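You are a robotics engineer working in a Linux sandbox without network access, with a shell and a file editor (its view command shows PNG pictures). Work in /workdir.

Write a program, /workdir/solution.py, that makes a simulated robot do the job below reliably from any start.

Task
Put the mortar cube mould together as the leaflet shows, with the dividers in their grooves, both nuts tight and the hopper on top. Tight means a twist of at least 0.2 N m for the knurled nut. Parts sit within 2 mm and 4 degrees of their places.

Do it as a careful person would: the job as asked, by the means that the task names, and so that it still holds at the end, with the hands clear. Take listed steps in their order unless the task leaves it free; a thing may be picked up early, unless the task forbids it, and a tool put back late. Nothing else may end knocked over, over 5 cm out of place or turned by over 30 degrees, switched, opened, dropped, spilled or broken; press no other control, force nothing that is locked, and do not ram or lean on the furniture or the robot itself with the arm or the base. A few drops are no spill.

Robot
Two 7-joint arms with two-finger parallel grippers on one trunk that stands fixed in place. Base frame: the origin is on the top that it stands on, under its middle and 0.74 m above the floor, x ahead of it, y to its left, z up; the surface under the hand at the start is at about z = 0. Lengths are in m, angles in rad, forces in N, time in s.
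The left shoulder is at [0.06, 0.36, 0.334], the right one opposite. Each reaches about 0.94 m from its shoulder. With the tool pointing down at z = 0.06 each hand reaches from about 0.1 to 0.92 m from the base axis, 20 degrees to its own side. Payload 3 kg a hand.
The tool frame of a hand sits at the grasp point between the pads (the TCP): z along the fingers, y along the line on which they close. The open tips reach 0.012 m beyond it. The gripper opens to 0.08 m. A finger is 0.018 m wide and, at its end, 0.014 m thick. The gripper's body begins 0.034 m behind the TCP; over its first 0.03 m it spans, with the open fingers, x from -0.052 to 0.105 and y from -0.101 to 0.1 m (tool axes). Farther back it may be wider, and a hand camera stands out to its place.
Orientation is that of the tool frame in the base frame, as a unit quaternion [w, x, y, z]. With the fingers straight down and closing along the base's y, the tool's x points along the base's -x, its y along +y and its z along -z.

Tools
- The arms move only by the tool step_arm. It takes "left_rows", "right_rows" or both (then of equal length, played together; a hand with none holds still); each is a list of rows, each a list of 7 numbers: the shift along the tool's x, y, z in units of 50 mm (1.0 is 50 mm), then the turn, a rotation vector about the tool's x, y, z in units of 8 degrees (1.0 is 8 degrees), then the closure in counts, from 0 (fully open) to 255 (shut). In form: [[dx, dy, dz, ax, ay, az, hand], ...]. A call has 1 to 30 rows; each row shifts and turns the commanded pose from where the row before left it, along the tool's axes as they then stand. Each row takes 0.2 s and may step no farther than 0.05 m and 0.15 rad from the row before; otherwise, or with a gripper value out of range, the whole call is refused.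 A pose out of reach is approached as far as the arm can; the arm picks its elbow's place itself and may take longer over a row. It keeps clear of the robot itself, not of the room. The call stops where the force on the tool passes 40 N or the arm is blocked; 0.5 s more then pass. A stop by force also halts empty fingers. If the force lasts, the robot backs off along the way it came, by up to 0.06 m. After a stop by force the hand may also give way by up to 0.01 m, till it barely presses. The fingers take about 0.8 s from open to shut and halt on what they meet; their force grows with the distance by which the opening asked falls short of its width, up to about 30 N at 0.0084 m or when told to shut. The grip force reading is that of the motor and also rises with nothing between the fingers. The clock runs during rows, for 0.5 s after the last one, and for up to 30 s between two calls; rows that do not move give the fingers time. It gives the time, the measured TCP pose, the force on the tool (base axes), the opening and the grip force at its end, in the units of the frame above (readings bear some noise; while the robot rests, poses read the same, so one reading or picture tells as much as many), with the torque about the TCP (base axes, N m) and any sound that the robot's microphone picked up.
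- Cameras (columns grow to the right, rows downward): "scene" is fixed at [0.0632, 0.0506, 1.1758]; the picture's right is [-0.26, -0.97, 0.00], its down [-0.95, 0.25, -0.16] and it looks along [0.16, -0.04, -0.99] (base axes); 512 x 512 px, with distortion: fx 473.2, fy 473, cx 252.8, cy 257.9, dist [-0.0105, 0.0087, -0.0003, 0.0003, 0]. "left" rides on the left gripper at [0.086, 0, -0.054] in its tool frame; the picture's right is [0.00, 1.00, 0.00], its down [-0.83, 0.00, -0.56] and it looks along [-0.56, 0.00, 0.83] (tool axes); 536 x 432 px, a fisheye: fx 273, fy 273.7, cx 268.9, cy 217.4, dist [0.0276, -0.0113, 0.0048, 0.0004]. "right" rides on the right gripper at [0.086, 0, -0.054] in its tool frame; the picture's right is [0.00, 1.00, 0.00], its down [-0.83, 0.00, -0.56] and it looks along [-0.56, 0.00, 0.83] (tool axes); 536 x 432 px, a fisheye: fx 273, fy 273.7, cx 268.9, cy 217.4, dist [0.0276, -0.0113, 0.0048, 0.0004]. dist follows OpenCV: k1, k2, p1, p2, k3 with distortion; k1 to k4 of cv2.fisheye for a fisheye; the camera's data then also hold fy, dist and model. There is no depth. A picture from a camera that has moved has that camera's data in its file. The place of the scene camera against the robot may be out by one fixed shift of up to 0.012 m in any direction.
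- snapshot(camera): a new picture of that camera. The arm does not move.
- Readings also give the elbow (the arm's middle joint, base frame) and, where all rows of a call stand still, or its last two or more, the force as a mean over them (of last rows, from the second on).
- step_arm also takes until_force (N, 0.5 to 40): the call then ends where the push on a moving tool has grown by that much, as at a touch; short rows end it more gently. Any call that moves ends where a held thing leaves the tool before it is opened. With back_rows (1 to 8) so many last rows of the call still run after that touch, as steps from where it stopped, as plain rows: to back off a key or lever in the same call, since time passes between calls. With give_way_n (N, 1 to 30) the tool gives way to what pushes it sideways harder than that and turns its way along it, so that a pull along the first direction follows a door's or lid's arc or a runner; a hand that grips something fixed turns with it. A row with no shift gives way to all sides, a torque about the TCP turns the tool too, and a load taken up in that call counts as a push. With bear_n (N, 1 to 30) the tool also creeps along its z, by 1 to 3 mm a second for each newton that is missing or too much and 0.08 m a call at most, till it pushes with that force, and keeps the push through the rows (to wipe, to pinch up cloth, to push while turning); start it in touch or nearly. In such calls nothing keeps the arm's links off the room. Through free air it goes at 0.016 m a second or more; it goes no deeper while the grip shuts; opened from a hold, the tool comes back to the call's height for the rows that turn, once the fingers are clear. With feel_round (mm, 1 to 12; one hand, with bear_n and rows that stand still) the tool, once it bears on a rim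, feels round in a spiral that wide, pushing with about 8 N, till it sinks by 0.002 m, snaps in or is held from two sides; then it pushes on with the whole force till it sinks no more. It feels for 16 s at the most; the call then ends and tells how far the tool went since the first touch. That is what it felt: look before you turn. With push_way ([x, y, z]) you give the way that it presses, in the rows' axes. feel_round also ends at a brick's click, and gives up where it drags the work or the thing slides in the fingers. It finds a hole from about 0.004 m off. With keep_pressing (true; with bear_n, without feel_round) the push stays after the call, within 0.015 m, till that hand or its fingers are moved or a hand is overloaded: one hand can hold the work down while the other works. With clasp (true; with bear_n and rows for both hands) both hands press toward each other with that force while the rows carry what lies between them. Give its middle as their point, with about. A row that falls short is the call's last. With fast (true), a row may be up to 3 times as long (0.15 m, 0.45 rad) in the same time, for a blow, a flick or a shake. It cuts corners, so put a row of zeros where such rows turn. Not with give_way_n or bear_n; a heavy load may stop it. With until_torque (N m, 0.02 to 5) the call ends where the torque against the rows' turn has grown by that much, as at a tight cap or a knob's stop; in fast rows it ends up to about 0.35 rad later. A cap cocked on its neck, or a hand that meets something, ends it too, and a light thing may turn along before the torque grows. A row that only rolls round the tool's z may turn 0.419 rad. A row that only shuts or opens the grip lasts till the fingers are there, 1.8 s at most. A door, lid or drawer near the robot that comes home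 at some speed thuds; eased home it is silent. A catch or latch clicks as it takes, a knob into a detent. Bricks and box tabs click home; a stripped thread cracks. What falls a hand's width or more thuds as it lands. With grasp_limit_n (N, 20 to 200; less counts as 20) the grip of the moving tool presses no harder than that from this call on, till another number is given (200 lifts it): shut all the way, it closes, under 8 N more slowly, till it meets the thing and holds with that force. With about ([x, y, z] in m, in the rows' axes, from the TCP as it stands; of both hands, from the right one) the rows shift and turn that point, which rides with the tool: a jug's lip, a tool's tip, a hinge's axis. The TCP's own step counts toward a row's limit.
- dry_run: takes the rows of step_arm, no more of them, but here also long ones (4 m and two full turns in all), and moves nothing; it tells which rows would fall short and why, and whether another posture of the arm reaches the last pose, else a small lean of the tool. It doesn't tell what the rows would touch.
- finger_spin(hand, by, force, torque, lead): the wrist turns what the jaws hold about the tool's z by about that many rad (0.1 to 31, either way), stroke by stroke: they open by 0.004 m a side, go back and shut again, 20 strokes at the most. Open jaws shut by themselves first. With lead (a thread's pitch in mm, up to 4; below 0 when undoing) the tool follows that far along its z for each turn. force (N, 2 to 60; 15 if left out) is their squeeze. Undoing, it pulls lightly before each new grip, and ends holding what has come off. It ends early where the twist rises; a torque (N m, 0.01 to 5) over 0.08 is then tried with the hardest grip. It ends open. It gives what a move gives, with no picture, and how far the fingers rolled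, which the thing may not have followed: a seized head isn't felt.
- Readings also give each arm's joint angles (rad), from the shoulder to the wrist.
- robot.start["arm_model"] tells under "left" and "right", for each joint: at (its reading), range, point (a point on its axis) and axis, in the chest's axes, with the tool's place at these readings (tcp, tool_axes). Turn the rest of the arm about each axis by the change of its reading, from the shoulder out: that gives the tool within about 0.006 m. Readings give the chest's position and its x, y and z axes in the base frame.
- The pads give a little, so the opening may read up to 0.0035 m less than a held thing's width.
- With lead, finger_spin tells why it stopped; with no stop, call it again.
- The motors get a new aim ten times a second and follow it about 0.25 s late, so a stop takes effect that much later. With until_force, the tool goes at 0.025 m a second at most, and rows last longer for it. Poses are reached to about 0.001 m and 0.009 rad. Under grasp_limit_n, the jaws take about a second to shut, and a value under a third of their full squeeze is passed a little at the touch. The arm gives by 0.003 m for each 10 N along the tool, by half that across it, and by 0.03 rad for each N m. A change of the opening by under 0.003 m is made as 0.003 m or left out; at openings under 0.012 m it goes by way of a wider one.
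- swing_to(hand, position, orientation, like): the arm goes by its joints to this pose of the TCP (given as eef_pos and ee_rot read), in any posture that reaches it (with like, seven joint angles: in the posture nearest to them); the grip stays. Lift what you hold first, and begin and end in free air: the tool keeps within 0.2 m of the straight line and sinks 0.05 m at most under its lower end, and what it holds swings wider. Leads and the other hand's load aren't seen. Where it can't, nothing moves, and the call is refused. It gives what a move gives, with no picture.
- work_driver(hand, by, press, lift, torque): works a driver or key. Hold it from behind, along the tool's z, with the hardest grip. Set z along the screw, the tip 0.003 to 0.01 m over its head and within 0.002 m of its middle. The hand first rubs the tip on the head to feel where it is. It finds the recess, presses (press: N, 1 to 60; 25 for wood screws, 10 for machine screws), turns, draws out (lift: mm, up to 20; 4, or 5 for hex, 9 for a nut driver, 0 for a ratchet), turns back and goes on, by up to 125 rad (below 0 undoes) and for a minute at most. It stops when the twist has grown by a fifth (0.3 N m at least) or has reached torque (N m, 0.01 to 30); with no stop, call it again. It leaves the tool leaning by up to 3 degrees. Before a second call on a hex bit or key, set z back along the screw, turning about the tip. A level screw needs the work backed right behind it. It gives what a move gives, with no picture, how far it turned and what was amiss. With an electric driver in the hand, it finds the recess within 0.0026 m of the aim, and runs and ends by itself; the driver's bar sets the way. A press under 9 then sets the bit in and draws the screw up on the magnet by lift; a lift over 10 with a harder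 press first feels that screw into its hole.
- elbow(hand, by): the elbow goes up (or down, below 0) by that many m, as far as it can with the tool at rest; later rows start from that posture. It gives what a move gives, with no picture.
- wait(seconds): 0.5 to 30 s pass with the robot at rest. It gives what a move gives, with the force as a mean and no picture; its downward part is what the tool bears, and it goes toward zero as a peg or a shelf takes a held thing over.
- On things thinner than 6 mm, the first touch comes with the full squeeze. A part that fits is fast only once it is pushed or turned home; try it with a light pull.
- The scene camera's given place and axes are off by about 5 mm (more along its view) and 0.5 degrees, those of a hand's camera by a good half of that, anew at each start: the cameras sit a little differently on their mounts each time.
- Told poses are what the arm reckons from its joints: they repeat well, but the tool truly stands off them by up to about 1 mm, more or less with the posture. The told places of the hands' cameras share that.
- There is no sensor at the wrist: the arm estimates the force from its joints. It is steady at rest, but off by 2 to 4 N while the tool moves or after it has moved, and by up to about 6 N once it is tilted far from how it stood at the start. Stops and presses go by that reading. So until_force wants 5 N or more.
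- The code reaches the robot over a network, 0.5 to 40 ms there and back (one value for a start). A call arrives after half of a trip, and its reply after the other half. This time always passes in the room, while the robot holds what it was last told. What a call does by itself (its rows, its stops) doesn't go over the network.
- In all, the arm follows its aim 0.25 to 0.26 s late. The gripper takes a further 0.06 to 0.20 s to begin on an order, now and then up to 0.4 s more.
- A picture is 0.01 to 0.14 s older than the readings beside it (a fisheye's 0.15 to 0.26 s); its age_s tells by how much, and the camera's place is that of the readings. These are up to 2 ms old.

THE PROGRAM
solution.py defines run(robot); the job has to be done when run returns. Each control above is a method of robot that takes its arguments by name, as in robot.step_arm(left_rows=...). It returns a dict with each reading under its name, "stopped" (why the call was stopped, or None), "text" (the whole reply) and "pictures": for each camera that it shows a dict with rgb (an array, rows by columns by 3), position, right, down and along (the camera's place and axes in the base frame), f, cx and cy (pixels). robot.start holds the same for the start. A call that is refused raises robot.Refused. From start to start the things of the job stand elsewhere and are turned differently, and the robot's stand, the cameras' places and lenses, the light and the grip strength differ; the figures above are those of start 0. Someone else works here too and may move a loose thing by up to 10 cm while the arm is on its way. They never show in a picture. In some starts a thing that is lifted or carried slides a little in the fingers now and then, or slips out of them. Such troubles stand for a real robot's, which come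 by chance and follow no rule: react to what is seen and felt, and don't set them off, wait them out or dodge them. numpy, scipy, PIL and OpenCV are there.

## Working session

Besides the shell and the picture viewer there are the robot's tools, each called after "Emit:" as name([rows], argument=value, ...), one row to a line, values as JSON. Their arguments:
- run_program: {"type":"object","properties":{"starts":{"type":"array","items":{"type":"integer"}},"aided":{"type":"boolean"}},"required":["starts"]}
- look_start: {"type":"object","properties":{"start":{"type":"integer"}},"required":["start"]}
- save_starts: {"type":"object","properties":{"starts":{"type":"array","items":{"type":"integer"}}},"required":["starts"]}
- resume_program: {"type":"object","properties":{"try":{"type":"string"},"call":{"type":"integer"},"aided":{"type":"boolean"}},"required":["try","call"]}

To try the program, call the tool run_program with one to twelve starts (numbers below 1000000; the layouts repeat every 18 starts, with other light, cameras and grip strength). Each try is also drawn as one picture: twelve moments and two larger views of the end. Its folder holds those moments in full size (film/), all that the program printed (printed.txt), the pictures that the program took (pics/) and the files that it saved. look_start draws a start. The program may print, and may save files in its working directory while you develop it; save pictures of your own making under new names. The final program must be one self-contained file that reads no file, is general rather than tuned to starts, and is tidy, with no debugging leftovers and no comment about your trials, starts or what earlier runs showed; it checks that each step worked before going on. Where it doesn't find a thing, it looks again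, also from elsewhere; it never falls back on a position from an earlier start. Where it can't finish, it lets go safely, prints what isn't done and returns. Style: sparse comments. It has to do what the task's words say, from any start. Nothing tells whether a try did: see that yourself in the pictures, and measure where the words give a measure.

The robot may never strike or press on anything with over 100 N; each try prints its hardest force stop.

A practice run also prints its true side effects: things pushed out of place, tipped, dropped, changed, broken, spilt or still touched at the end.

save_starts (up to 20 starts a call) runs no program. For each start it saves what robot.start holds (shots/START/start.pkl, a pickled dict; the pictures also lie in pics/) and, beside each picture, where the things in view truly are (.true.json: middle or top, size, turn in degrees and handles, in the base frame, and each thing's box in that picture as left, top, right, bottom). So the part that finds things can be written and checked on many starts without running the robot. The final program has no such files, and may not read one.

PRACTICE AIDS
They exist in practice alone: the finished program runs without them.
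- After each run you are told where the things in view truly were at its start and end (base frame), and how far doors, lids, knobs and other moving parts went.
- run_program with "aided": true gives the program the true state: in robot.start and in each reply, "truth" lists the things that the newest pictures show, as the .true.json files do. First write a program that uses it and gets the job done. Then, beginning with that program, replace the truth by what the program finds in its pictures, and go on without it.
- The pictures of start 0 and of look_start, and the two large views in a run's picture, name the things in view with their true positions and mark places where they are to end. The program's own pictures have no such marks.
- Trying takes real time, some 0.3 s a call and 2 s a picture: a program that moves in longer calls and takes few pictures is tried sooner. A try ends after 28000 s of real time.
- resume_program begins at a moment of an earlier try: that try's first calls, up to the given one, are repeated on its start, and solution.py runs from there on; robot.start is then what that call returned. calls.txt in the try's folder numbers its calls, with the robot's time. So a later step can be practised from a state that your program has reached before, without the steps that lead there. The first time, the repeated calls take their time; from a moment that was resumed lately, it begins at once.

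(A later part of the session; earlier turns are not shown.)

View /workdir/tmp/m0.png

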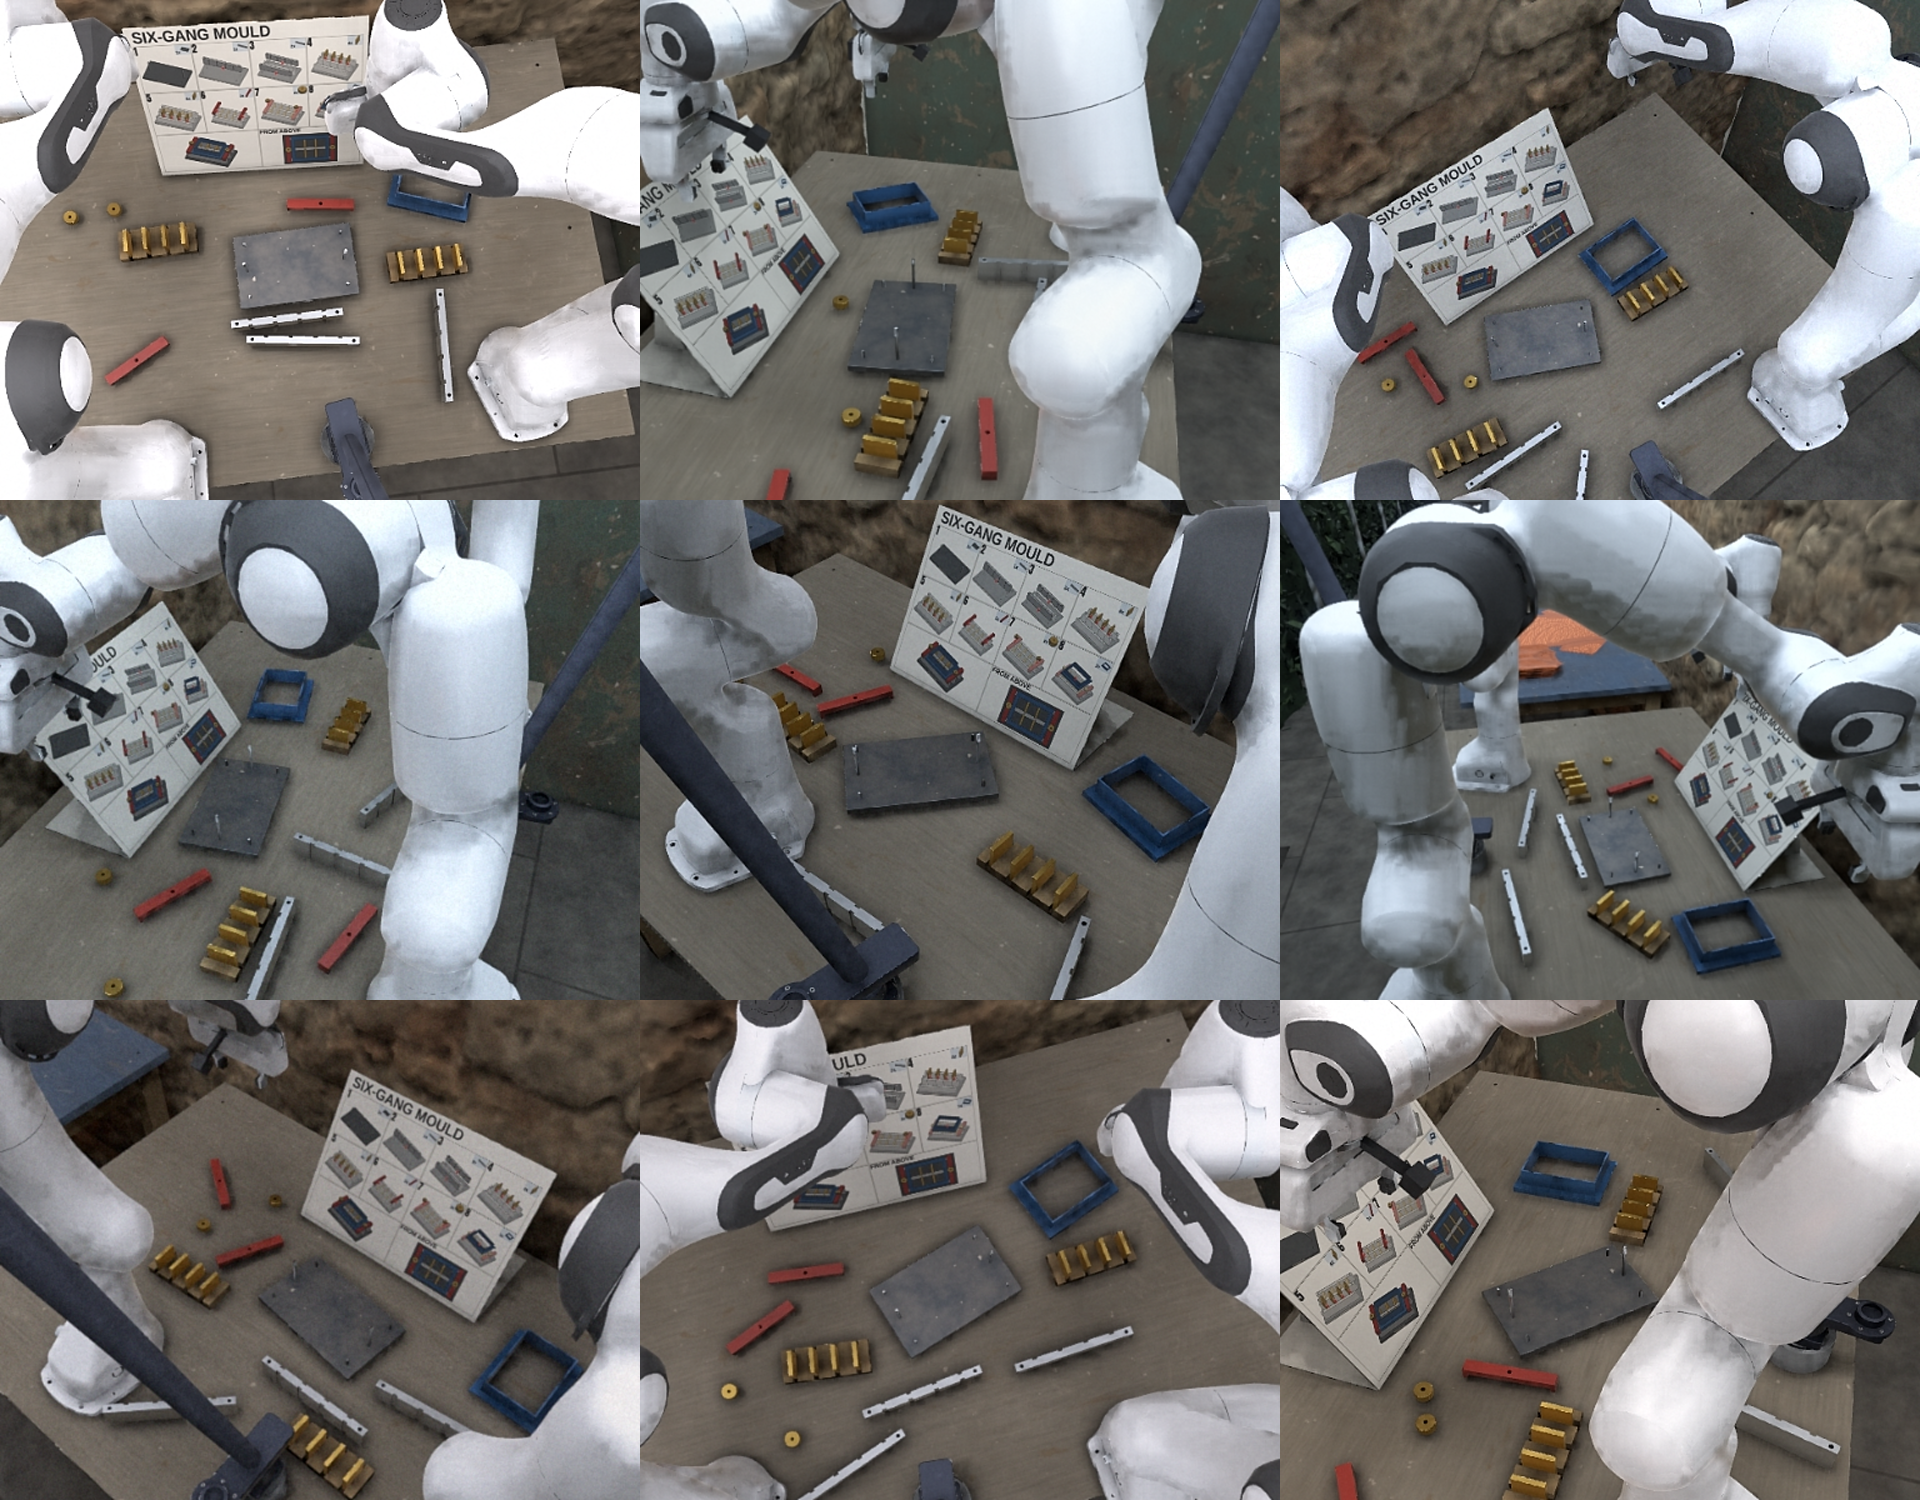

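View /workdir/tmp/m1.png

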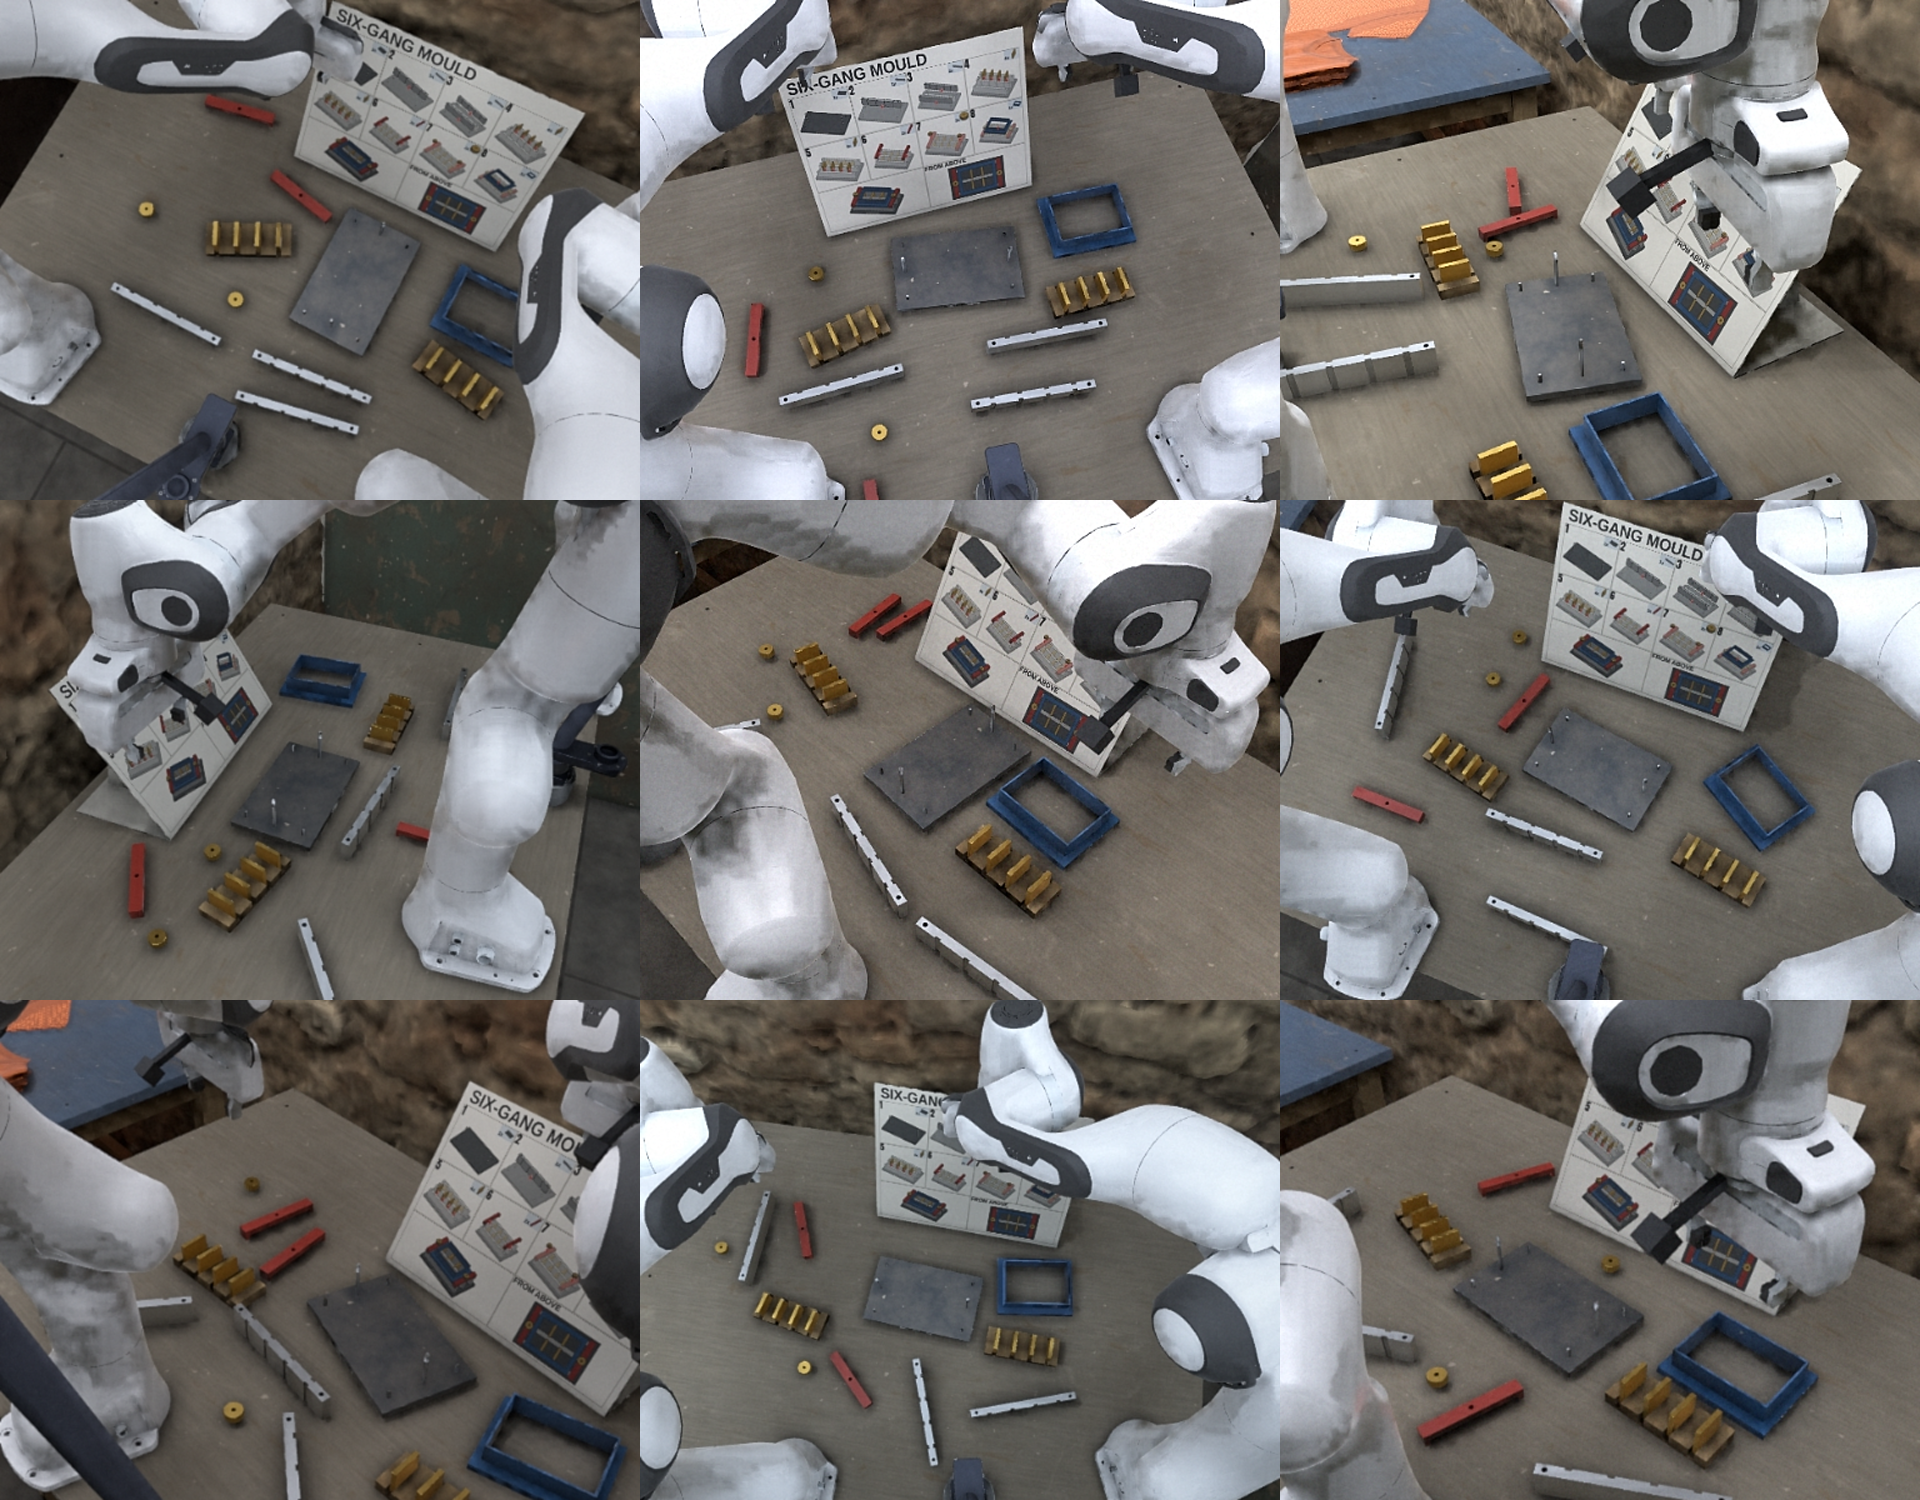

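```bash
cd /workdir; cat > tmp/lst.py <<'E'
import json,pickle,sys
for s in range(18):
    T={}
    for c in ['scene','left','right']:
        for t in json.load(open(f'shots/{s}/pics/000_{c}.true.json'))['things']:
            T[(t['name'],tuple(t['centre']))]=t
    d=pickle.load(open(f'shots/{s}/start.pkl','rb'))
    print('==',s,'L',d['left_eef_pos'],'R',d['right_eef_pos'],'chest',d['chest position'],d['chest axes'][0],'cam',d['pictures']['scene']['position'], 'sh',d['arm_model']['left']['point'][0])
    out=[]
    for k,t in sorted(T.items()):
        out.append(f"{t['name'].replace('mould ','')[:6]}({t['centre'][0]:.2f},{t['centre'][1]:.2f},{t['yaw']:.0f})")
    print(' '.join(out))
sizes=set()
for s in range(18):
    for c in ['scene','left','right']:
        for t in json.load(open(f'shots/{s}/pics/000_{c}.true.json'))['things']:
            sizes.add((t['name'],tuple(t['size']),tuple(t['foot_top_z']),tuple(sorted(t.keys()))))
for z in sorted(sizes): print(z)
E
python3 tmp/lst.py
```

```text
== 0 L [0.6205, 0.2718, 0.3233] R [0.4886, -0.1858, 0.2621] chest [0.0001, 0.0, 0.334] [1.0, 0.0, 0.0] cam [0.0632 0.0506 1.1758] sh [0.06, 0.36, 0.0]
clamp (0.25,0.36,22) clamp (0.47,-0.07,165) fillin(0.46,-0.31,-118) knurle(0.57,0.34,-61) base(0.36,0.01,-97) divide(0.29,-0.30,-97) divide(0.29,-0.27,-97) divide(0.30,-0.23,-97) divide(0.30,-0.19,-97) divide(0.47,0.21,-97) divide(0.48,0.25,-97) divide(0.48,0.28,-97) divide(0.49,0.32,-97) middle(0.25,0.05,-98) side w(0.13,-0.23,-12) side w(0.20,0.03,-106)
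== 1 L [0.6244, 0.0563, 0.2751] R [0.5083, -0.464, 0.2526] chest [0.0001, 0.0001, 0.334] [1.0, -0.0004, 0.0] cam [0.1098 0.8902 0.7144] sh [0.06, 0.36, 0.0]
clamp (0.18,0.23,-170) clamp (0.42,0.41,-170) fillin(0.47,-0.39,-149) knurle(0.47,-0.04,-171) base(0.35,0.00,95) divide(0.30,-0.34,-92) divide(0.30,-0.30,-92) divide(0.30,-0.27,-92) divide(0.30,-0.23,-92) divide(0.31,0.18,-93) divide(0.31,0.22,-93) divide(0.31,0.26,-93) divide(0.32,0.30,-93) middle(0.14,-0.02,-94) side w(0.14,-0.18,6) side w(0.25,0.34,-97)
== 2 L [0.5267, 0.3475, 0.2985] R [0.6943, -0.36, 0.2987] chest [0.0002, -0.0001, 0.3338] [1.0, 0.0, 0.0] cam [-0.0046  0.1386  1.1515] sh [0.06, 0.36, 0.0]
clamp (0.42,0.33,-81) clamp (0.53,0.38,8) fillin(0.48,-0.19,-80) knurle(0.44,0.41,-43) base(0.38,0.07,73) divide(0.24,0.25,-91) divide(0.24,0.29,-91) divide(0.24,0.33,-91) divide(0.24,0.36,-91) divide(0.36,-0.15,-85) divide(0.36,-0.18,-85) divide(0.37,-0.22,-85) divide(0.37,-0.26,-85) middle(0.03,0.15,-34) side w(0.14,-0.19,-85) side w(0.18,0.23,-83)
== 3 L [0.6325, 0.2308, 0.2885] R [0.6388, -0.2653, 0.3527] chest [-0.0, -0.0, 0.3339] [1.0, -0.0005, 0.0] cam [0.0955 0.7941 0.818 ] sh [0.06, 0.36, 0.0]
clamp (0.18,0.28,-21) clamp (0.48,0.28,-35) fillin(0.48,-0.31,-82) knurle(0.61,0.28,37) base(0.46,0.05,93) divide(0.30,-0.30,-97) divide(0.30,-0.26,-97) divide(0.31,-0.22,-97) divide(0.31,-0.18,-97) divide(0.34,0.26,-95) divide(0.35,0.30,-95) divide(0.35,0.34,-95) divide(0.35,0.37,-95) middle(0.21,0.14,168) side w(0.16,-0.06,64) side w(0.28,0.36,-91)
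== 4 L [0.0689, 0.7799, 0.3229] R [0.593, 0.0054, 0.3328] chest [-0.0, 0.0001, 0.334] [1.0, -0.0003, 0.0] cam [-0.1636 -0.3879  0.8356] sh [0.06, 0.36, 0.0]
clamp (0.27,0.64,12) clamp (0.32,0.51,-104) fillin(0.54,0.01,86) knurle(0.18,0.70,-95) base(0.30,0.29,150) divide(0.19,0.57,-84) divide(0.19,0.53,-84) divide(0.20,0.49,-84) divide(0.20,0.45,-84) divide(0.29,0.08,-80) divide(0.30,0.04,-80) divide(0.30,0.00,-80) divide(0.31,-0.04,-80) middle(0.06,0.14,103) side w(0.04,0.62,121) side w(0.20,-0.14,-152)
== 5 L [0.6165, 0.2191, 0.3142] R [0.607, -0.3291, 0.3142] chest [-0.0001, 0.0, 0.3339] [1.0, -0.0002, 0.0] cam [ 0.2361 -0.7839  0.7499] sh [0.06, 0.36, 0.0]
clamp (0.40,0.27,-65) clamp (0.54,0.38,23) fillin(0.53,-0.23,10) knurle(0.46,0.20,76) base(0.36,0.03,101) divide(0.23,0.34,-76) divide(0.24,0.30,-76) divide(0.25,0.26,-76) divide(0.26,0.23,-76) divide(0.30,-0.16,-44) divide(0.33,-0.19,-44) divide(0.36,-0.21,-44) divide(0.38,-0.24,-44) middle(0.24,0.01,-76) side w(0.13,-0.17,105) side w(0.14,0.11,-95)
== 6 L [0.5233, 0.4432, 0.2638] R [0.5732, -0.3592, 0.2634] chest [-0.0, 0.0001, 0.334] [1.0, 0.0, 0.0] cam [-0.2317 -0.2863  1.01  ] sh [0.06, 0.36, 0.0]
clamp (0.35,0.31,-119) clamp (0.46,0.48,141) fillin(0.42,-0.26,-4) knurle(0.35,0.42,110) base(0.33,0.09,-101) divide(0.09,-0.12,-94) divide(0.10,-0.08,-94) divide(0.10,-0.04,-94) divide(0.10,-0.01,-94) divide(0.23,0.42,-90) divide(0.23,0.30,-90) divide(0.23,0.34,-90) divide(0.23,0.38,-90) middle(0.16,0.01,-93) side w(0.01,0.19,-49) side w(0.25,-0.17,94)
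== 7 L [0.5834, 0.0968, 0.2564] R [0.4468, -0.3781, 0.3325] chest [0.0001, 0.0, 0.334] [1.0, 0.0, 0.0] cam [ 0.0761 -0.048   1.1391] sh [0.06, 0.36, 0.0]
clamp (0.35,0.28,-150) clamp (0.44,0.19,0) fillin(0.54,-0.31,-62) knurle(0.24,0.35,175) base(0.38,-0.06,114) divide(0.27,0.12,-90) divide(0.27,0.15,-90) divide(0.27,0.19,-90) divide(0.27,0.23,-90) divide(0.39,-0.28,-80) divide(0.39,-0.32,-80) divide(0.40,-0.35,-80) divide(0.41,-0.39,-80) middle(0.19,0.01,-77) side w(0.08,0.15,-63) side w(0.23,-0.27,-80)
== 8 L [0.4912, 0.2954, 0.3035] R [0.6537, -0.1751, 0.3423] chest [0.0, 0.0003, 0.3337] [1.0, -0.0001, 0.0] cam [-0.0326  0.7601  0.8204] sh [0.06, 0.36, 0.0]
clamp (0.35,0.25,-75) clamp (0.41,0.52,-132) fillin(0.51,-0.21,-169) knurle(0.44,0.33,-149) base(0.35,0.07,55) divide(0.23,0.40,-79) divide(0.24,0.36,-79) divide(0.24,0.32,-79) divide(0.25,0.29,-79) divide(0.33,-0.12,-79) divide(0.34,-0.15,-79) divide(0.34,-0.19,-79) divide(0.35,-0.23,-79) middle(0.18,0.01,-80) side w(0.01,0.17,176) side w(0.20,-0.30,139)
== 9 L [0.5609, 0.1108, 0.2854] R [0.4602, -0.3979, 0.2979] chest [0.0, -0.0001, 0.334] [1.0, 0.0004, 0.0] cam [ 0.0851 -0.1549  1.1283] sh [0.06, 0.36, 0.0]
clamp (0.47,0.06,-14) clamp (0.57,0.25,-171) fillin(0.42,-0.34,-92) knurle(0.32,0.31,-158) base(0.37,-0.10,-1) divide(0.28,-0.40,-101) divide(0.28,-0.36,-101) divide(0.29,-0.32,-101) divide(0.30,-0.28,-101) divide(0.33,0.16,-65) divide(0.34,0.13,-65) divide(0.36,0.10,-65) divide(0.38,0.06,-65) middle(0.17,-0.11,-85) side w(0.11,-0.11,100) side w(0.16,0.17,-91)
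== 10 L [0.6019, 0.2412, 0.3609] R [0.561, -0.2305, 0.3414] chest [-0.0002, -0.0, 0.3341] [1.0, 0.0004, 0.0] cam [-0.0361  0.0857  1.0497] sh [0.06, 0.36, 0.0]
clamp (-0.00,0.22,-89) clamp (0.35,0.39,-99) fillin(0.48,-0.27,-88) knurle(0.14,0.19,13) base(0.43,0.00,-94) divide(0.32,0.28,-74) divide(0.33,0.25,-74) divide(0.33,-0.17,-85) divide(0.33,-0.21,-85) divide(0.33,-0.25,-85) divide(0.34,0.21,-74) divide(0.34,-0.29,-85) divide(0.35,0.17,-74) middle(0.16,-0.08,90) side w(0.23,0.24,-84) side w(0.26,-0.13,-89)
== 11 L [0.5674, 0.0129, 0.3041] R [0.4851, -0.3862, 0.34] chest [0.0001, 0.0001, 0.3341] [1.0, -0.0002, 0.0] cam [ 0.1924 -0.8683  0.7139] sh [0.06, 0.36, 0.0]
clamp (0.43,0.22,-77) clamp (0.45,0.32,169) fillin(0.44,-0.33,-86) knurle(0.17,0.24,-129) base(0.43,-0.07,-97) divide(0.28,-0.28,-81) divide(0.29,-0.32,-81) divide(0.29,-0.36,-81) divide(0.29,0.20,-86) divide(0.30,0.16,-86) divide(0.30,-0.40,-81) divide(0.30,0.12,-86) divide(0.30,0.09,-86) middle(0.14,-0.07,178) side w(0.14,0.11,-15) side w(0.51,-0.45,-178)
== 12 L [0.4829, 0.4435, 0.2652] R [0.617, 0.0406, 0.3227] chest [0.0001, 0.0001, 0.334] [1.0, 0.0, 0.0] cam [0.0145 0.9197 0.7647] sh [0.06, 0.36, 0.0]
clamp (0.13,0.22,-86) clamp (0.52,0.52,-143) fillin(0.51,-0.12,-170) knurle(0.45,0.42,-78) base(0.39,0.22,-86) divide(0.31,0.02,-86) divide(0.32,-0.01,-86) divide(0.32,-0.05,-86) divide(0.32,-0.09,-86) divide(0.35,0.40,-97) divide(0.36,0.43,-97) divide(0.36,0.47,-97) divide(0.37,0.51,-97) middle(0.25,0.22,89) side w(0.17,0.56,133) side w(0.22,-0.16,98)
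== 13 L [0.4841, -0.0299, 0.3436] R [0.4602, -0.4895, 0.313] chest [-0.0001, -0.0001, 0.334] [1.0, 0.0003, 0.0] cam [-0.0201 -0.7285  0.8598] sh [0.06, 0.36, 0.0]
clamp (0.57,0.20,-76) clamp (0.61,0.15,96) fillin(0.50,-0.36,-88) knurle(0.28,0.10,-130) base(0.44,-0.18,-178) divide(0.37,-0.34,-85) divide(0.37,-0.38,-85) divide(0.38,-0.42,-85) divide(0.38,-0.46,-85) divide(0.38,0.06,-97) divide(0.39,0.10,-97) divide(0.39,0.13,-97) divide(0.40,0.17,-97) middle(0.23,-0.25,-99) side w(0.14,0.11,-23) side w(0.24,-0.50,102)
== 14 L [0.5222, 0.3548, 0.2542] R [0.6022, -0.1467, 0.3036] chest [-0.0001, 0.0002, 0.3339] [1.0, -0.0004, 0.0] cam [-0.057  -0.0388  1.1259] sh [0.06, 0.36, 0.0]
clamp (0.24,0.42,171) clamp (0.50,0.23,67) fillin(0.41,-0.24,49) knurle(0.54,0.30,129) base(0.40,0.06,-107) divide(0.24,-0.24,-109) divide(0.25,-0.21,-109) divide(0.27,-0.17,-109) divide(0.28,-0.14,-109) divide(0.33,0.25,-111) divide(0.34,0.28,-111) divide(0.36,0.32,-111) divide(0.37,0.36,-111) middle(0.25,0.12,-99) side w(0.09,0.08,79) side w(0.48,0.49,-174)
== 15 L [0.3631, 0.5379, 0.281] R [0.6024, 0.0353, 0.3183] chest [0.0001, -0.0, 0.334] [1.0, -0.0003, 0.0] cam [-0.1439 -0.3293  0.8438] sh [0.06, 0.36, 0.0]
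clamp (0.43,0.46,-80) clamp (0.47,0.55,87) fillin(0.45,-0.06,-70) knurle(0.17,0.24,165) base(0.42,0.22,-103) divide(0.28,0.03,-83) divide(0.28,-0.01,-83) divide(0.29,-0.05,-83) divide(0.29,-0.08,-83) divide(0.30,0.54,-83) divide(0.31,0.51,-83) divide(0.31,0.47,-83) divide(0.32,0.43,-83) middle(0.27,0.28,-92) side w(0.14,0.49,-32) side w(0.16,0.09,-124)
== 16 L [0.5685, 0.3928, 0.3001] R [0.6381, -0.0876, 0.2662] chest [-0.0001, -0.0001, 0.334] [1.0, 0.0, 0.0] cam [0.1006 0.0182 1.0763] sh [0.06, 0.36, 0.0]
clamp (0.25,0.24,-57) clamp (0.60,0.34,100) fillin(0.43,-0.17,-95) knurle(0.56,0.53,11) base(0.42,0.07,-106) divide(0.28,-0.19,-104) divide(0.29,-0.15,-104) divide(0.30,-0.12,-104) divide(0.31,-0.08,-104) divide(0.37,0.32,-113) divide(0.39,0.35,-113) divide(0.40,0.39,-113) divide(0.42,0.42,-113) middle(0.17,0.08,8) side w(0.17,-0.12,97) side w(0.58,0.44,-13)
== 17 L [0.5879, -0.0344, 0.3304] R [0.4028, -0.4959, 0.3208] chest [-0.0, 0.0001, 0.3341] [1.0, -0.0002, 0.0] cam [ 0.0201 -0.8201  0.7367] sh [0.06, 0.36, 0.0]
clamp (0.23,-0.27,89) clamp (0.54,0.13,-97) fillin(0.54,-0.41,102) knurle(0.22,-0.20,34) base(0.41,-0.16,-79) divide(0.35,0.02,-92) divide(0.35,0.06,-92) divide(0.35,0.10,-92) divide(0.35,0.14,-92) divide(0.41,-0.36,-77) divide(0.42,-0.40,-77) divide(0.43,-0.44,-77) divide(0.43,-0.47,-77) middle(0.14,-0.06,-50) side w(0.18,0.19,-161) side w(0.31,-0.49,-47)
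('clamp bar', (0.02, 0.137, 0.018), (0.0, 0.018), ('box', 'centre', 'foot_top_z', 'name', 'size', 'tilt', 'yaw'))
('clamp bar', (0.02, 0.137, 0.018), (0.0, 0.018), ('centre', 'foot_top_z', 'name', 'size', 'tilt', 'yaw'))
('filling hopper', (0.166, 0.131, 0.039), (0.0, 0.039), ('box', 'centre', 'foot_top_z', 'name', 'size', 'tilt', 'yaw'))
('filling hopper', (0.166, 0.131, 0.039), (0.0, 0.039), ('centre', 'foot_top_z', 'name', 'size', 'tilt', 'yaw'))
('knurled nut', (0.027, 0.027, 0.017), (0.0, 0.017), ('box', 'centre', 'foot_top_z', 'name', 'size', 'tilt', 'yaw'))
('knurled nut', (0.027, 0.027, 0.017), (0.0, 0.017), ('centre', 'foot_top_z', 'name', 'size', 'tilt', 'yaw'))
('mould base', (0.24, 0.15, 0.076), (0.0, 0.076), ('box', 'centre', 'foot_top_z', 'name', 'size', 'tilt', 'yaw'))
('mould divider', (0.008, 0.045, 0.04), (0.006, 0.046), ('box', 'centre', 'foot_top_z', 'name', 'size', 'tilt', 'yaw'))
('mould divider', (0.008, 0.045, 0.04), (0.006, 0.046), ('centre', 'foot_top_z', 'name', 'size', 'tilt', 'yaw'))
('mould middle wall', (0.218, 0.014, 0.04), (0.0, 0.04), ('box', 'centre', 'foot_top_z', 'name', 'size', 'tilt', 'yaw'))
('mould middle wall', (0.218, 0.014, 0.04), (0.0, 0.04), ('centre', 'foot_top_z', 'name', 'size', 'tilt', 'yaw'))
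('mould side wall', (0.218, 0.014, 0.04), (0.0, 0.04), ('box', 'centre', 'foot_top_z', 'name', 'size', 'tilt', 'yaw'))
('mould side wall', (0.218, 0.014, 0.04), (0.0, 0.04), ('centre', 'foot_top_z', 'name', 'size', 'tilt', 'yaw'))
```

```bash
cd /workdir; python3 -c "
import cv2, numpy as np
ims=[]
for i in [0,1,3,7,11,13]:
  for c in ['left','right']:
    ims.append(cv2.imread(f'shots/{i}/pics/000_{c}.png')[::-1,::-1])
cv2.imwrite('tmp/m.png',np.vstack([np.hstack(ims[r*4:r*4+4]) for r in range(3)]))
"
```

```text
(no output)
```

View /workdir/tmp/m.png

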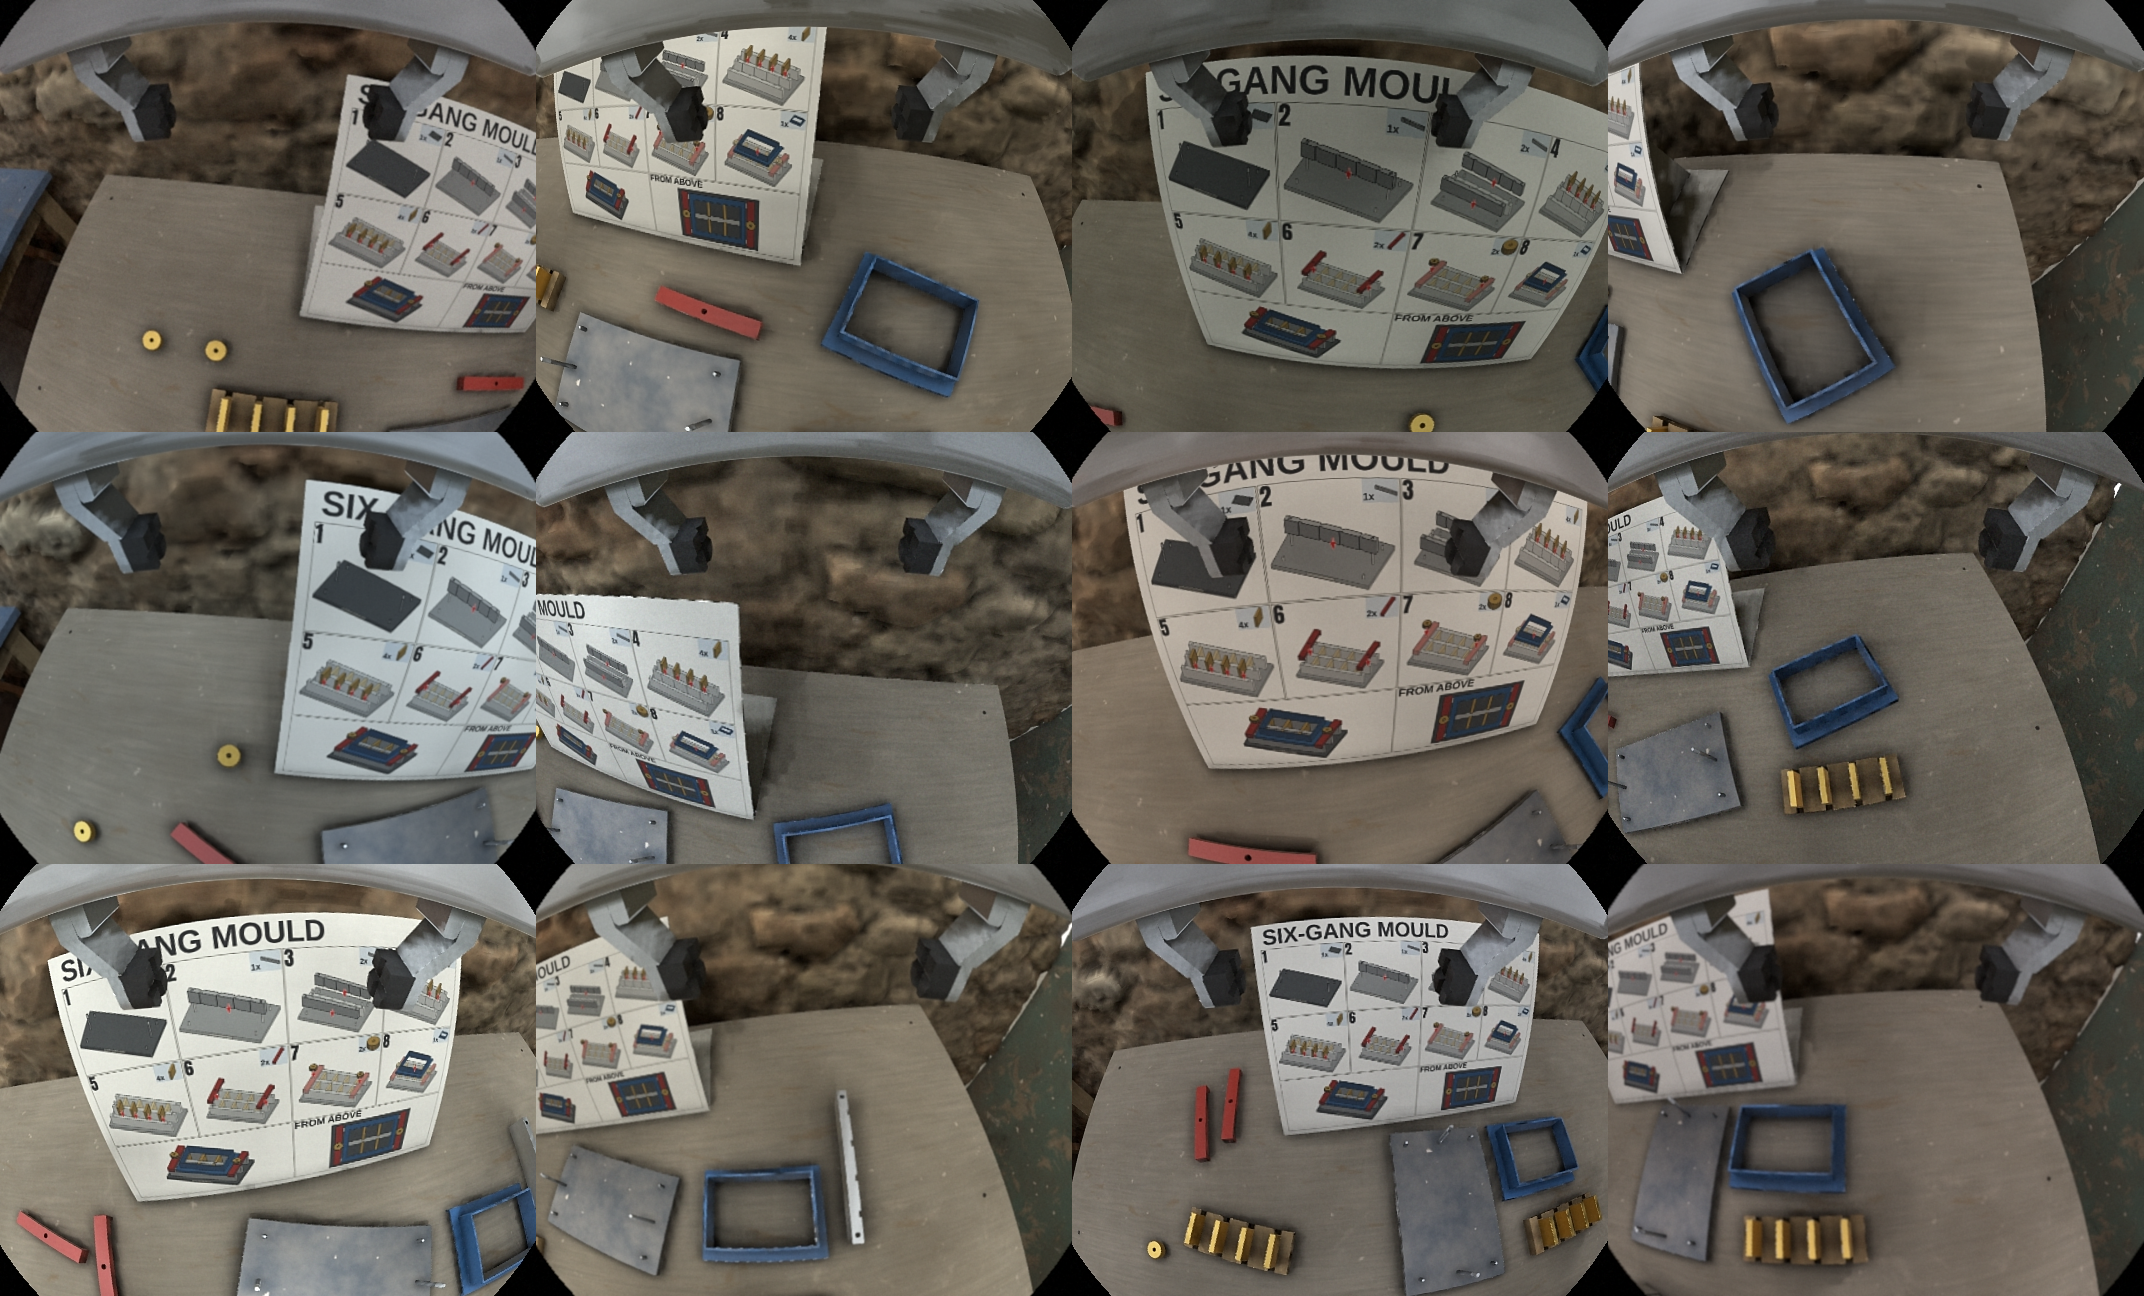

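```bash
cd /workdir; mkdir -p exp; cat > exp/lib0.py <<'E'
import numpy as np, cv2, pickle, time
from scipy.spatial.transform import Rotation as Rot

def quat_R(q): return Rot.from_quat([q[1],q[2],q[3],q[0]]).as_matrix()
def Rz(a): return Rot.from_rotvec([0,0,a]).as_matrix()
DOWN=np.diag([-1.,1.,-1.])
def down(yaw=0., pitch=0.):
    return Rz(yaw)@DOWN@Rot.from_rotvec([0,pitch,0]).as_matrix()

class Bot:
    def __init__(s, robot):
        s.r=robot; s.last=robot.start; s.grip={'left':0,'right':0}; s.log=[]
    def pose(s,h):
        return np.array(s.last[h+'_eef_pos']), quat_R(s.last[h+'_ee_rot'])
    def rows(s,h,p1,R1,step=0.045,astep=0.14,frm=None,n=None):
        p0,R0=frm or s.pose(h)
        rv=Rot.from_matrix(R0.T@R1).as_rotvec()
        n=n or max(1,int(np.ceil(max(np.linalg.norm(p1-p0)/step,np.linalg.norm(rv)/astep))))
        out=[];R=R0
        for i in range(n):
            d=R.T@(p1-p0)/n
            out.append([*(d/0.05),*(rv/n/np.radians(8)),s.grip[h]])
            R=R@Rot.from_rotvec(rv/n).as_matrix()
        return [[float(v) for v in r] for r in out]
    def play(s,h,rows,**kw):
        for i in range(0,len(rows),30):
            s.last=s.r.step_arm(**{h+'_rows':rows[i:i+30]},**kw)
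            if s.last['stopped']: print('STOP',s.last['stopped']); break
        return s.last
    def go(s,h,p,R=None,step=0.045,astep=0.14,**kw):
        p=np.array(p,float)
        if R is None: R=s.pose(h)[1]
        s.play(h,s.rows(h,p,R,step,astep),**kw)
        q,Q=s.pose(h)
        print(h,'go',p.round(4),'err mm',((q-p)*1e3).round(1),'deg',np.degrees(Rot.from_matrix(Q@R.T).as_rotvec()).round(2),'t',s.last['t'],'F',s.last[h+'_wrist_force'],'J',s.last[h+'_joint angles'])
        return s.last
    def hand(s,h,c,**kw):
        s.grip[h]=c
        s.play(h,[[0,0,0,0,0,0,c]],**kw)
        print(h,'hand',c,s.last[h+'_gripper_width'],s.last[h+'_gripper_force'])
    def snap(s,c,name):
        r=s.r.snapshot(camera=c)
        pic=dict(r['pictures'][c]); pic['truth']=r.get('truth')
        if c!='scene': pic['tcp']=s.pose(c); pic['width']=s.last[c+'_gripper_width']
        pickle.dump(pic,open(name+'.pkl','wb'))
        return r
    def look(s,h,target,dist,yaw=0.,pitch=0.):
        R=down(yaw,pitch)
        cam=np.array(target)-dist*(R@np.array([-.56,0,.83]))
        return s.go(h,cam-R@np.array([.086,0,-.054]),R)
E
cat > exp/e1.py <<'E'
def run(robot):
    import os,sys
    print(os.getcwd(), os.listdir('.'), os.path.exists('/workdir'), sys.version)
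    print([m for m in dir(robot) if not m.startswith('_')])
    b=Bot(robot)
    r=b.go('left',[.45,.30,.30],down())
    print(r['text']); print(r.keys(), r['pictures'].keys())
    r=b.snap('left','a0'); print(r['text'],r.keys())
    for i,(x,y,z) in enumerate([(.55,.04,.26),(.55,-.05,.26),(.55,-.14,.26),(.50,-.05,.16)]):
        b.go('right',[x,y,z],down(0,0.0)); b.snap('right',f'leaf{i}')
    b.go('right',[.45,-.05,.25],down())
    for i,(t,d,yaw) in enumerate([((.359,.008,.01),.25,0),((.359,.008,.01),.25,1.4),((.23,.04,.02),.22,0),((.296,-.25,.03),.2,0),((.296,-.25,.03),.2,-1.2),((.457,-.311,.02),.22,0),((.471,-.074,.01),.17,0)]):
        b.look('right',t,d,yaw); b.snap('right',f'p{i}')
    b.go('right',[.4,-.3,.25],down())
    for i,(t,d,yaw) in enumerate([((.568,.338,.01),.16,0),((.59,.42,.01),.16,0),((.252,.358,.01),.17,0.38)]):
        b.look('left',t,d,yaw); b.snap('left',f'q{i}')
    print(robot.dry_run(left_rows=[[0,0,-1,0,0,0,0]]))
E
cat exp/lib0.py exp/e1.py > solution.py
```

```text
(no output)
```

Emit:
run_program(starts=[0], aided=true)

```text
start 0: the program ran to its end; ended at 36 s after 33 calls; force stops 0; side effects: none; picture: runs/002_start0/film.png
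truly, at the start (base frame, m): mould base middle [0.359, 0.008, 0.038], turned -97.0 degrees; mould middle wall middle [0.254, 0.052, 0.02], turned -98.0 degrees; mould side wall middle [0.205, 0.033, 0.02], turned -106.0 degrees; mould side wall middle [0.127, -0.229, 0.02], turned -12.0 degrees; mould divider middle [0.486, 0.323, 0.026], turned -97.0 degrees; mould divider middle [0.481, 0.285, 0.026], turned -97.0 degrees; mould divider middle [0.476, 0.247, 0.026], turned -97.0 degrees; mould divider middle [0.471, 0.21, 0.026], turned -97.0 degrees; clamp bar middle [0.471, -0.074, 0.009], turned 165.0 degrees; mould divider middle [0.303, -0.192, 0.026], turned -97.0 degrees; mould divider middle [0.299, -0.23, 0.026], turned -97.0 degrees; mould divider middle [0.294, -0.268, 0.026], turned -97.0 degrees; mould divider middle [0.289, -0.305, 0.026], turned -97.0 degrees; clamp bar middle [0.252, 0.358, 0.009], turned 22.0 degrees; filling hopper middle [0.457, -0.311, 0.02], turned -118.0 degrees; knurled nut middle [0.568, 0.338, 0.009], turned -61.0 degrees
truly, at the end (base frame, m): mould base middle [0.359, 0.008, 0.038], turned -97.0 degrees; mould middle wall middle [0.254, 0.052, 0.02], turned -98.0 degrees; mould side wall middle [0.205, 0.033, 0.02], turned -106.0 degrees; mould side wall middle [0.127, -0.229, 0.02], turned -12.0 degrees; mould divider middle [0.486, 0.323, 0.026], turned -97.0 degrees; mould divider middle [0.481, 0.285, 0.026], turned -97.0 degrees; mould divider middle [0.476, 0.247, 0.026], turned -97.0 degrees; mould divider middle [0.471, 0.21, 0.026], turned -97.0 degrees; clamp bar middle [0.471, -0.074, 0.009], turned 165.0 degrees; mould divider middle [0.303, -0.192, 0.026], turned -97.0 degrees; mould divider middle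 [0.299, -0.23, 0.026], turned -97.0 degrees; mould divider middle [0.294, -0.268, 0.026], turned -97.0 degrees; mould divider middle [0.289, -0.305, 0.026], turned -97.0 degrees; clamp bar middle [0.252, 0.358, 0.009], turned 22.0 degrees; filling hopper middle [0.457, -0.311, 0.02], turned -118.0 degrees; knurled nut middle [0.568, 0.338, 0.009], turned -61.0 degrees
 pose)", 'left hand would fall short': "row 1 (row 1: the arm would meet the robot's body; short by 0.049 m and 0.0 rad; another posture of the arm reaches the last pose)", 'truth': [{'name': 'mould base', 'centre': [0.359, 0.008, 0.038], 'size': [0.24, 0.15, 0.076], 'yaw': -97.0, 'tilt': 0, 'foot_top_z': [0.0, 0.076]}, {'name': 'mould middle wall', 'centre': [0.254, 0.052, 0.02], 'size': [0.218, 0.014, 0.04], 'yaw': -98.0, 'tilt': 0, 'foot_top_z': [0.0, 0.04]}, {'name': 'mould side wall', 'centre': [0.205, 0.033, 0.02], 'size': [0.218, 0.014, 0.04], 'yaw': -106.0, 'tilt': 0, 'foot_top_z': [0.0, 0.04]}, {'name': 'mould side wall', 'centre': [0.127, -0.229, 0.02], 'size': [0.218, 0.014, 0.04], 'yaw': -12.0, 'tilt': 0, 'foot_top_z': [0.0, 0.04]}, {'name': 'mould divider', 'centre': [0.486, 0.323, 0.026], 'size': [0.008, 0.045, 0.04], 'yaw': -97.0, 'tilt': 0, 'foot_top_z': [0.006, 0.046]}, {'name': 'mould divider', 'centre': [0.481, 0.285, 0.026], 'size': [0.008, 0.045, 0.04], 'yaw': -97.0, 'tilt': 0, 'foot_top_z': [0.006, 0.046]}, {'name': 'mould divider', 'centre': [0.476, 0.247, 0.026], 'size': [0.008, 0.045, 0.04], 'yaw': -97.0, 'tilt': 0, 'foot_top_z': [0.006, 0.046]}, {'name': 'mould divider', 'centre': [0.471, 0.21, 0.026], 'size': [0.008, 0.045, 0.04], 'yaw': -97.0, 'tilt': 0, 'foot_top_z': [0.006, 0.046]}, {'name': 'clamp bar', 'centre': [0.471, -0.074, 0.009], 'size': [0.02, 0.137, 0.018], 'yaw': 165.0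, 'tilt': 0, 'foot_top_z': [0.0, 0.018]}, {'name': 'mould divider', 'centre': [0.303, -0.192, 0.026], 'size': [0.008, 0.045, 0.04], 'yaw': -97.0, 'tilt': 0, 'foot_top_z': [0.006, 0.046]}, {'name': 'mould divider', 'centre': [0.299, -0.23, 0.026], 'size': [0.008, 0.045, 0.04], 'yaw': -97.0, 'tilt': 0, 'foot_top_z': [0.006, 0.046]}, {'name': 'mould divider', 'centre': [0.294, -0.268, 0.026], 'size': [0.008, 0.045, 0.04], 'yaw': -97.0, 'tilt': 0, 'foot_top_z': [0.006, 0.046]}, {'name': 'mould divider', 'centre': [0.289, -0.305, 0.026], 'size': [0.008, 0.045, 0.04], 'yaw': -97.0, 'tilt': 0, 'foot_top_z': [0.006, 0.046]}, {'name': 'clamp bar', 'centre': [0.252, 0.358, 0.009], 'size': [0.02, 0.137, 0.018], 'yaw': 22.0, 'tilt': 0, 'foot_top_z': [0.0, 0.018]}, {'name': 'filling hopper', 'centre': [0.457, -0.311, 0.02], 'size': [0.166, 0.131, 0.039], 'yaw': -118.0, 'tilt': 0, 'foot_top_z': [0.0, 0.039]}, {'name': 'knurled nut', 'centre': [0.568, 0.338, 0.009], 'size': [0.027, 0.027, 0.017], 'yaw': -61.0, 'tilt': 0, 'foot_top_z': [0.0, 0.017]}], 'pictures': {}}
```

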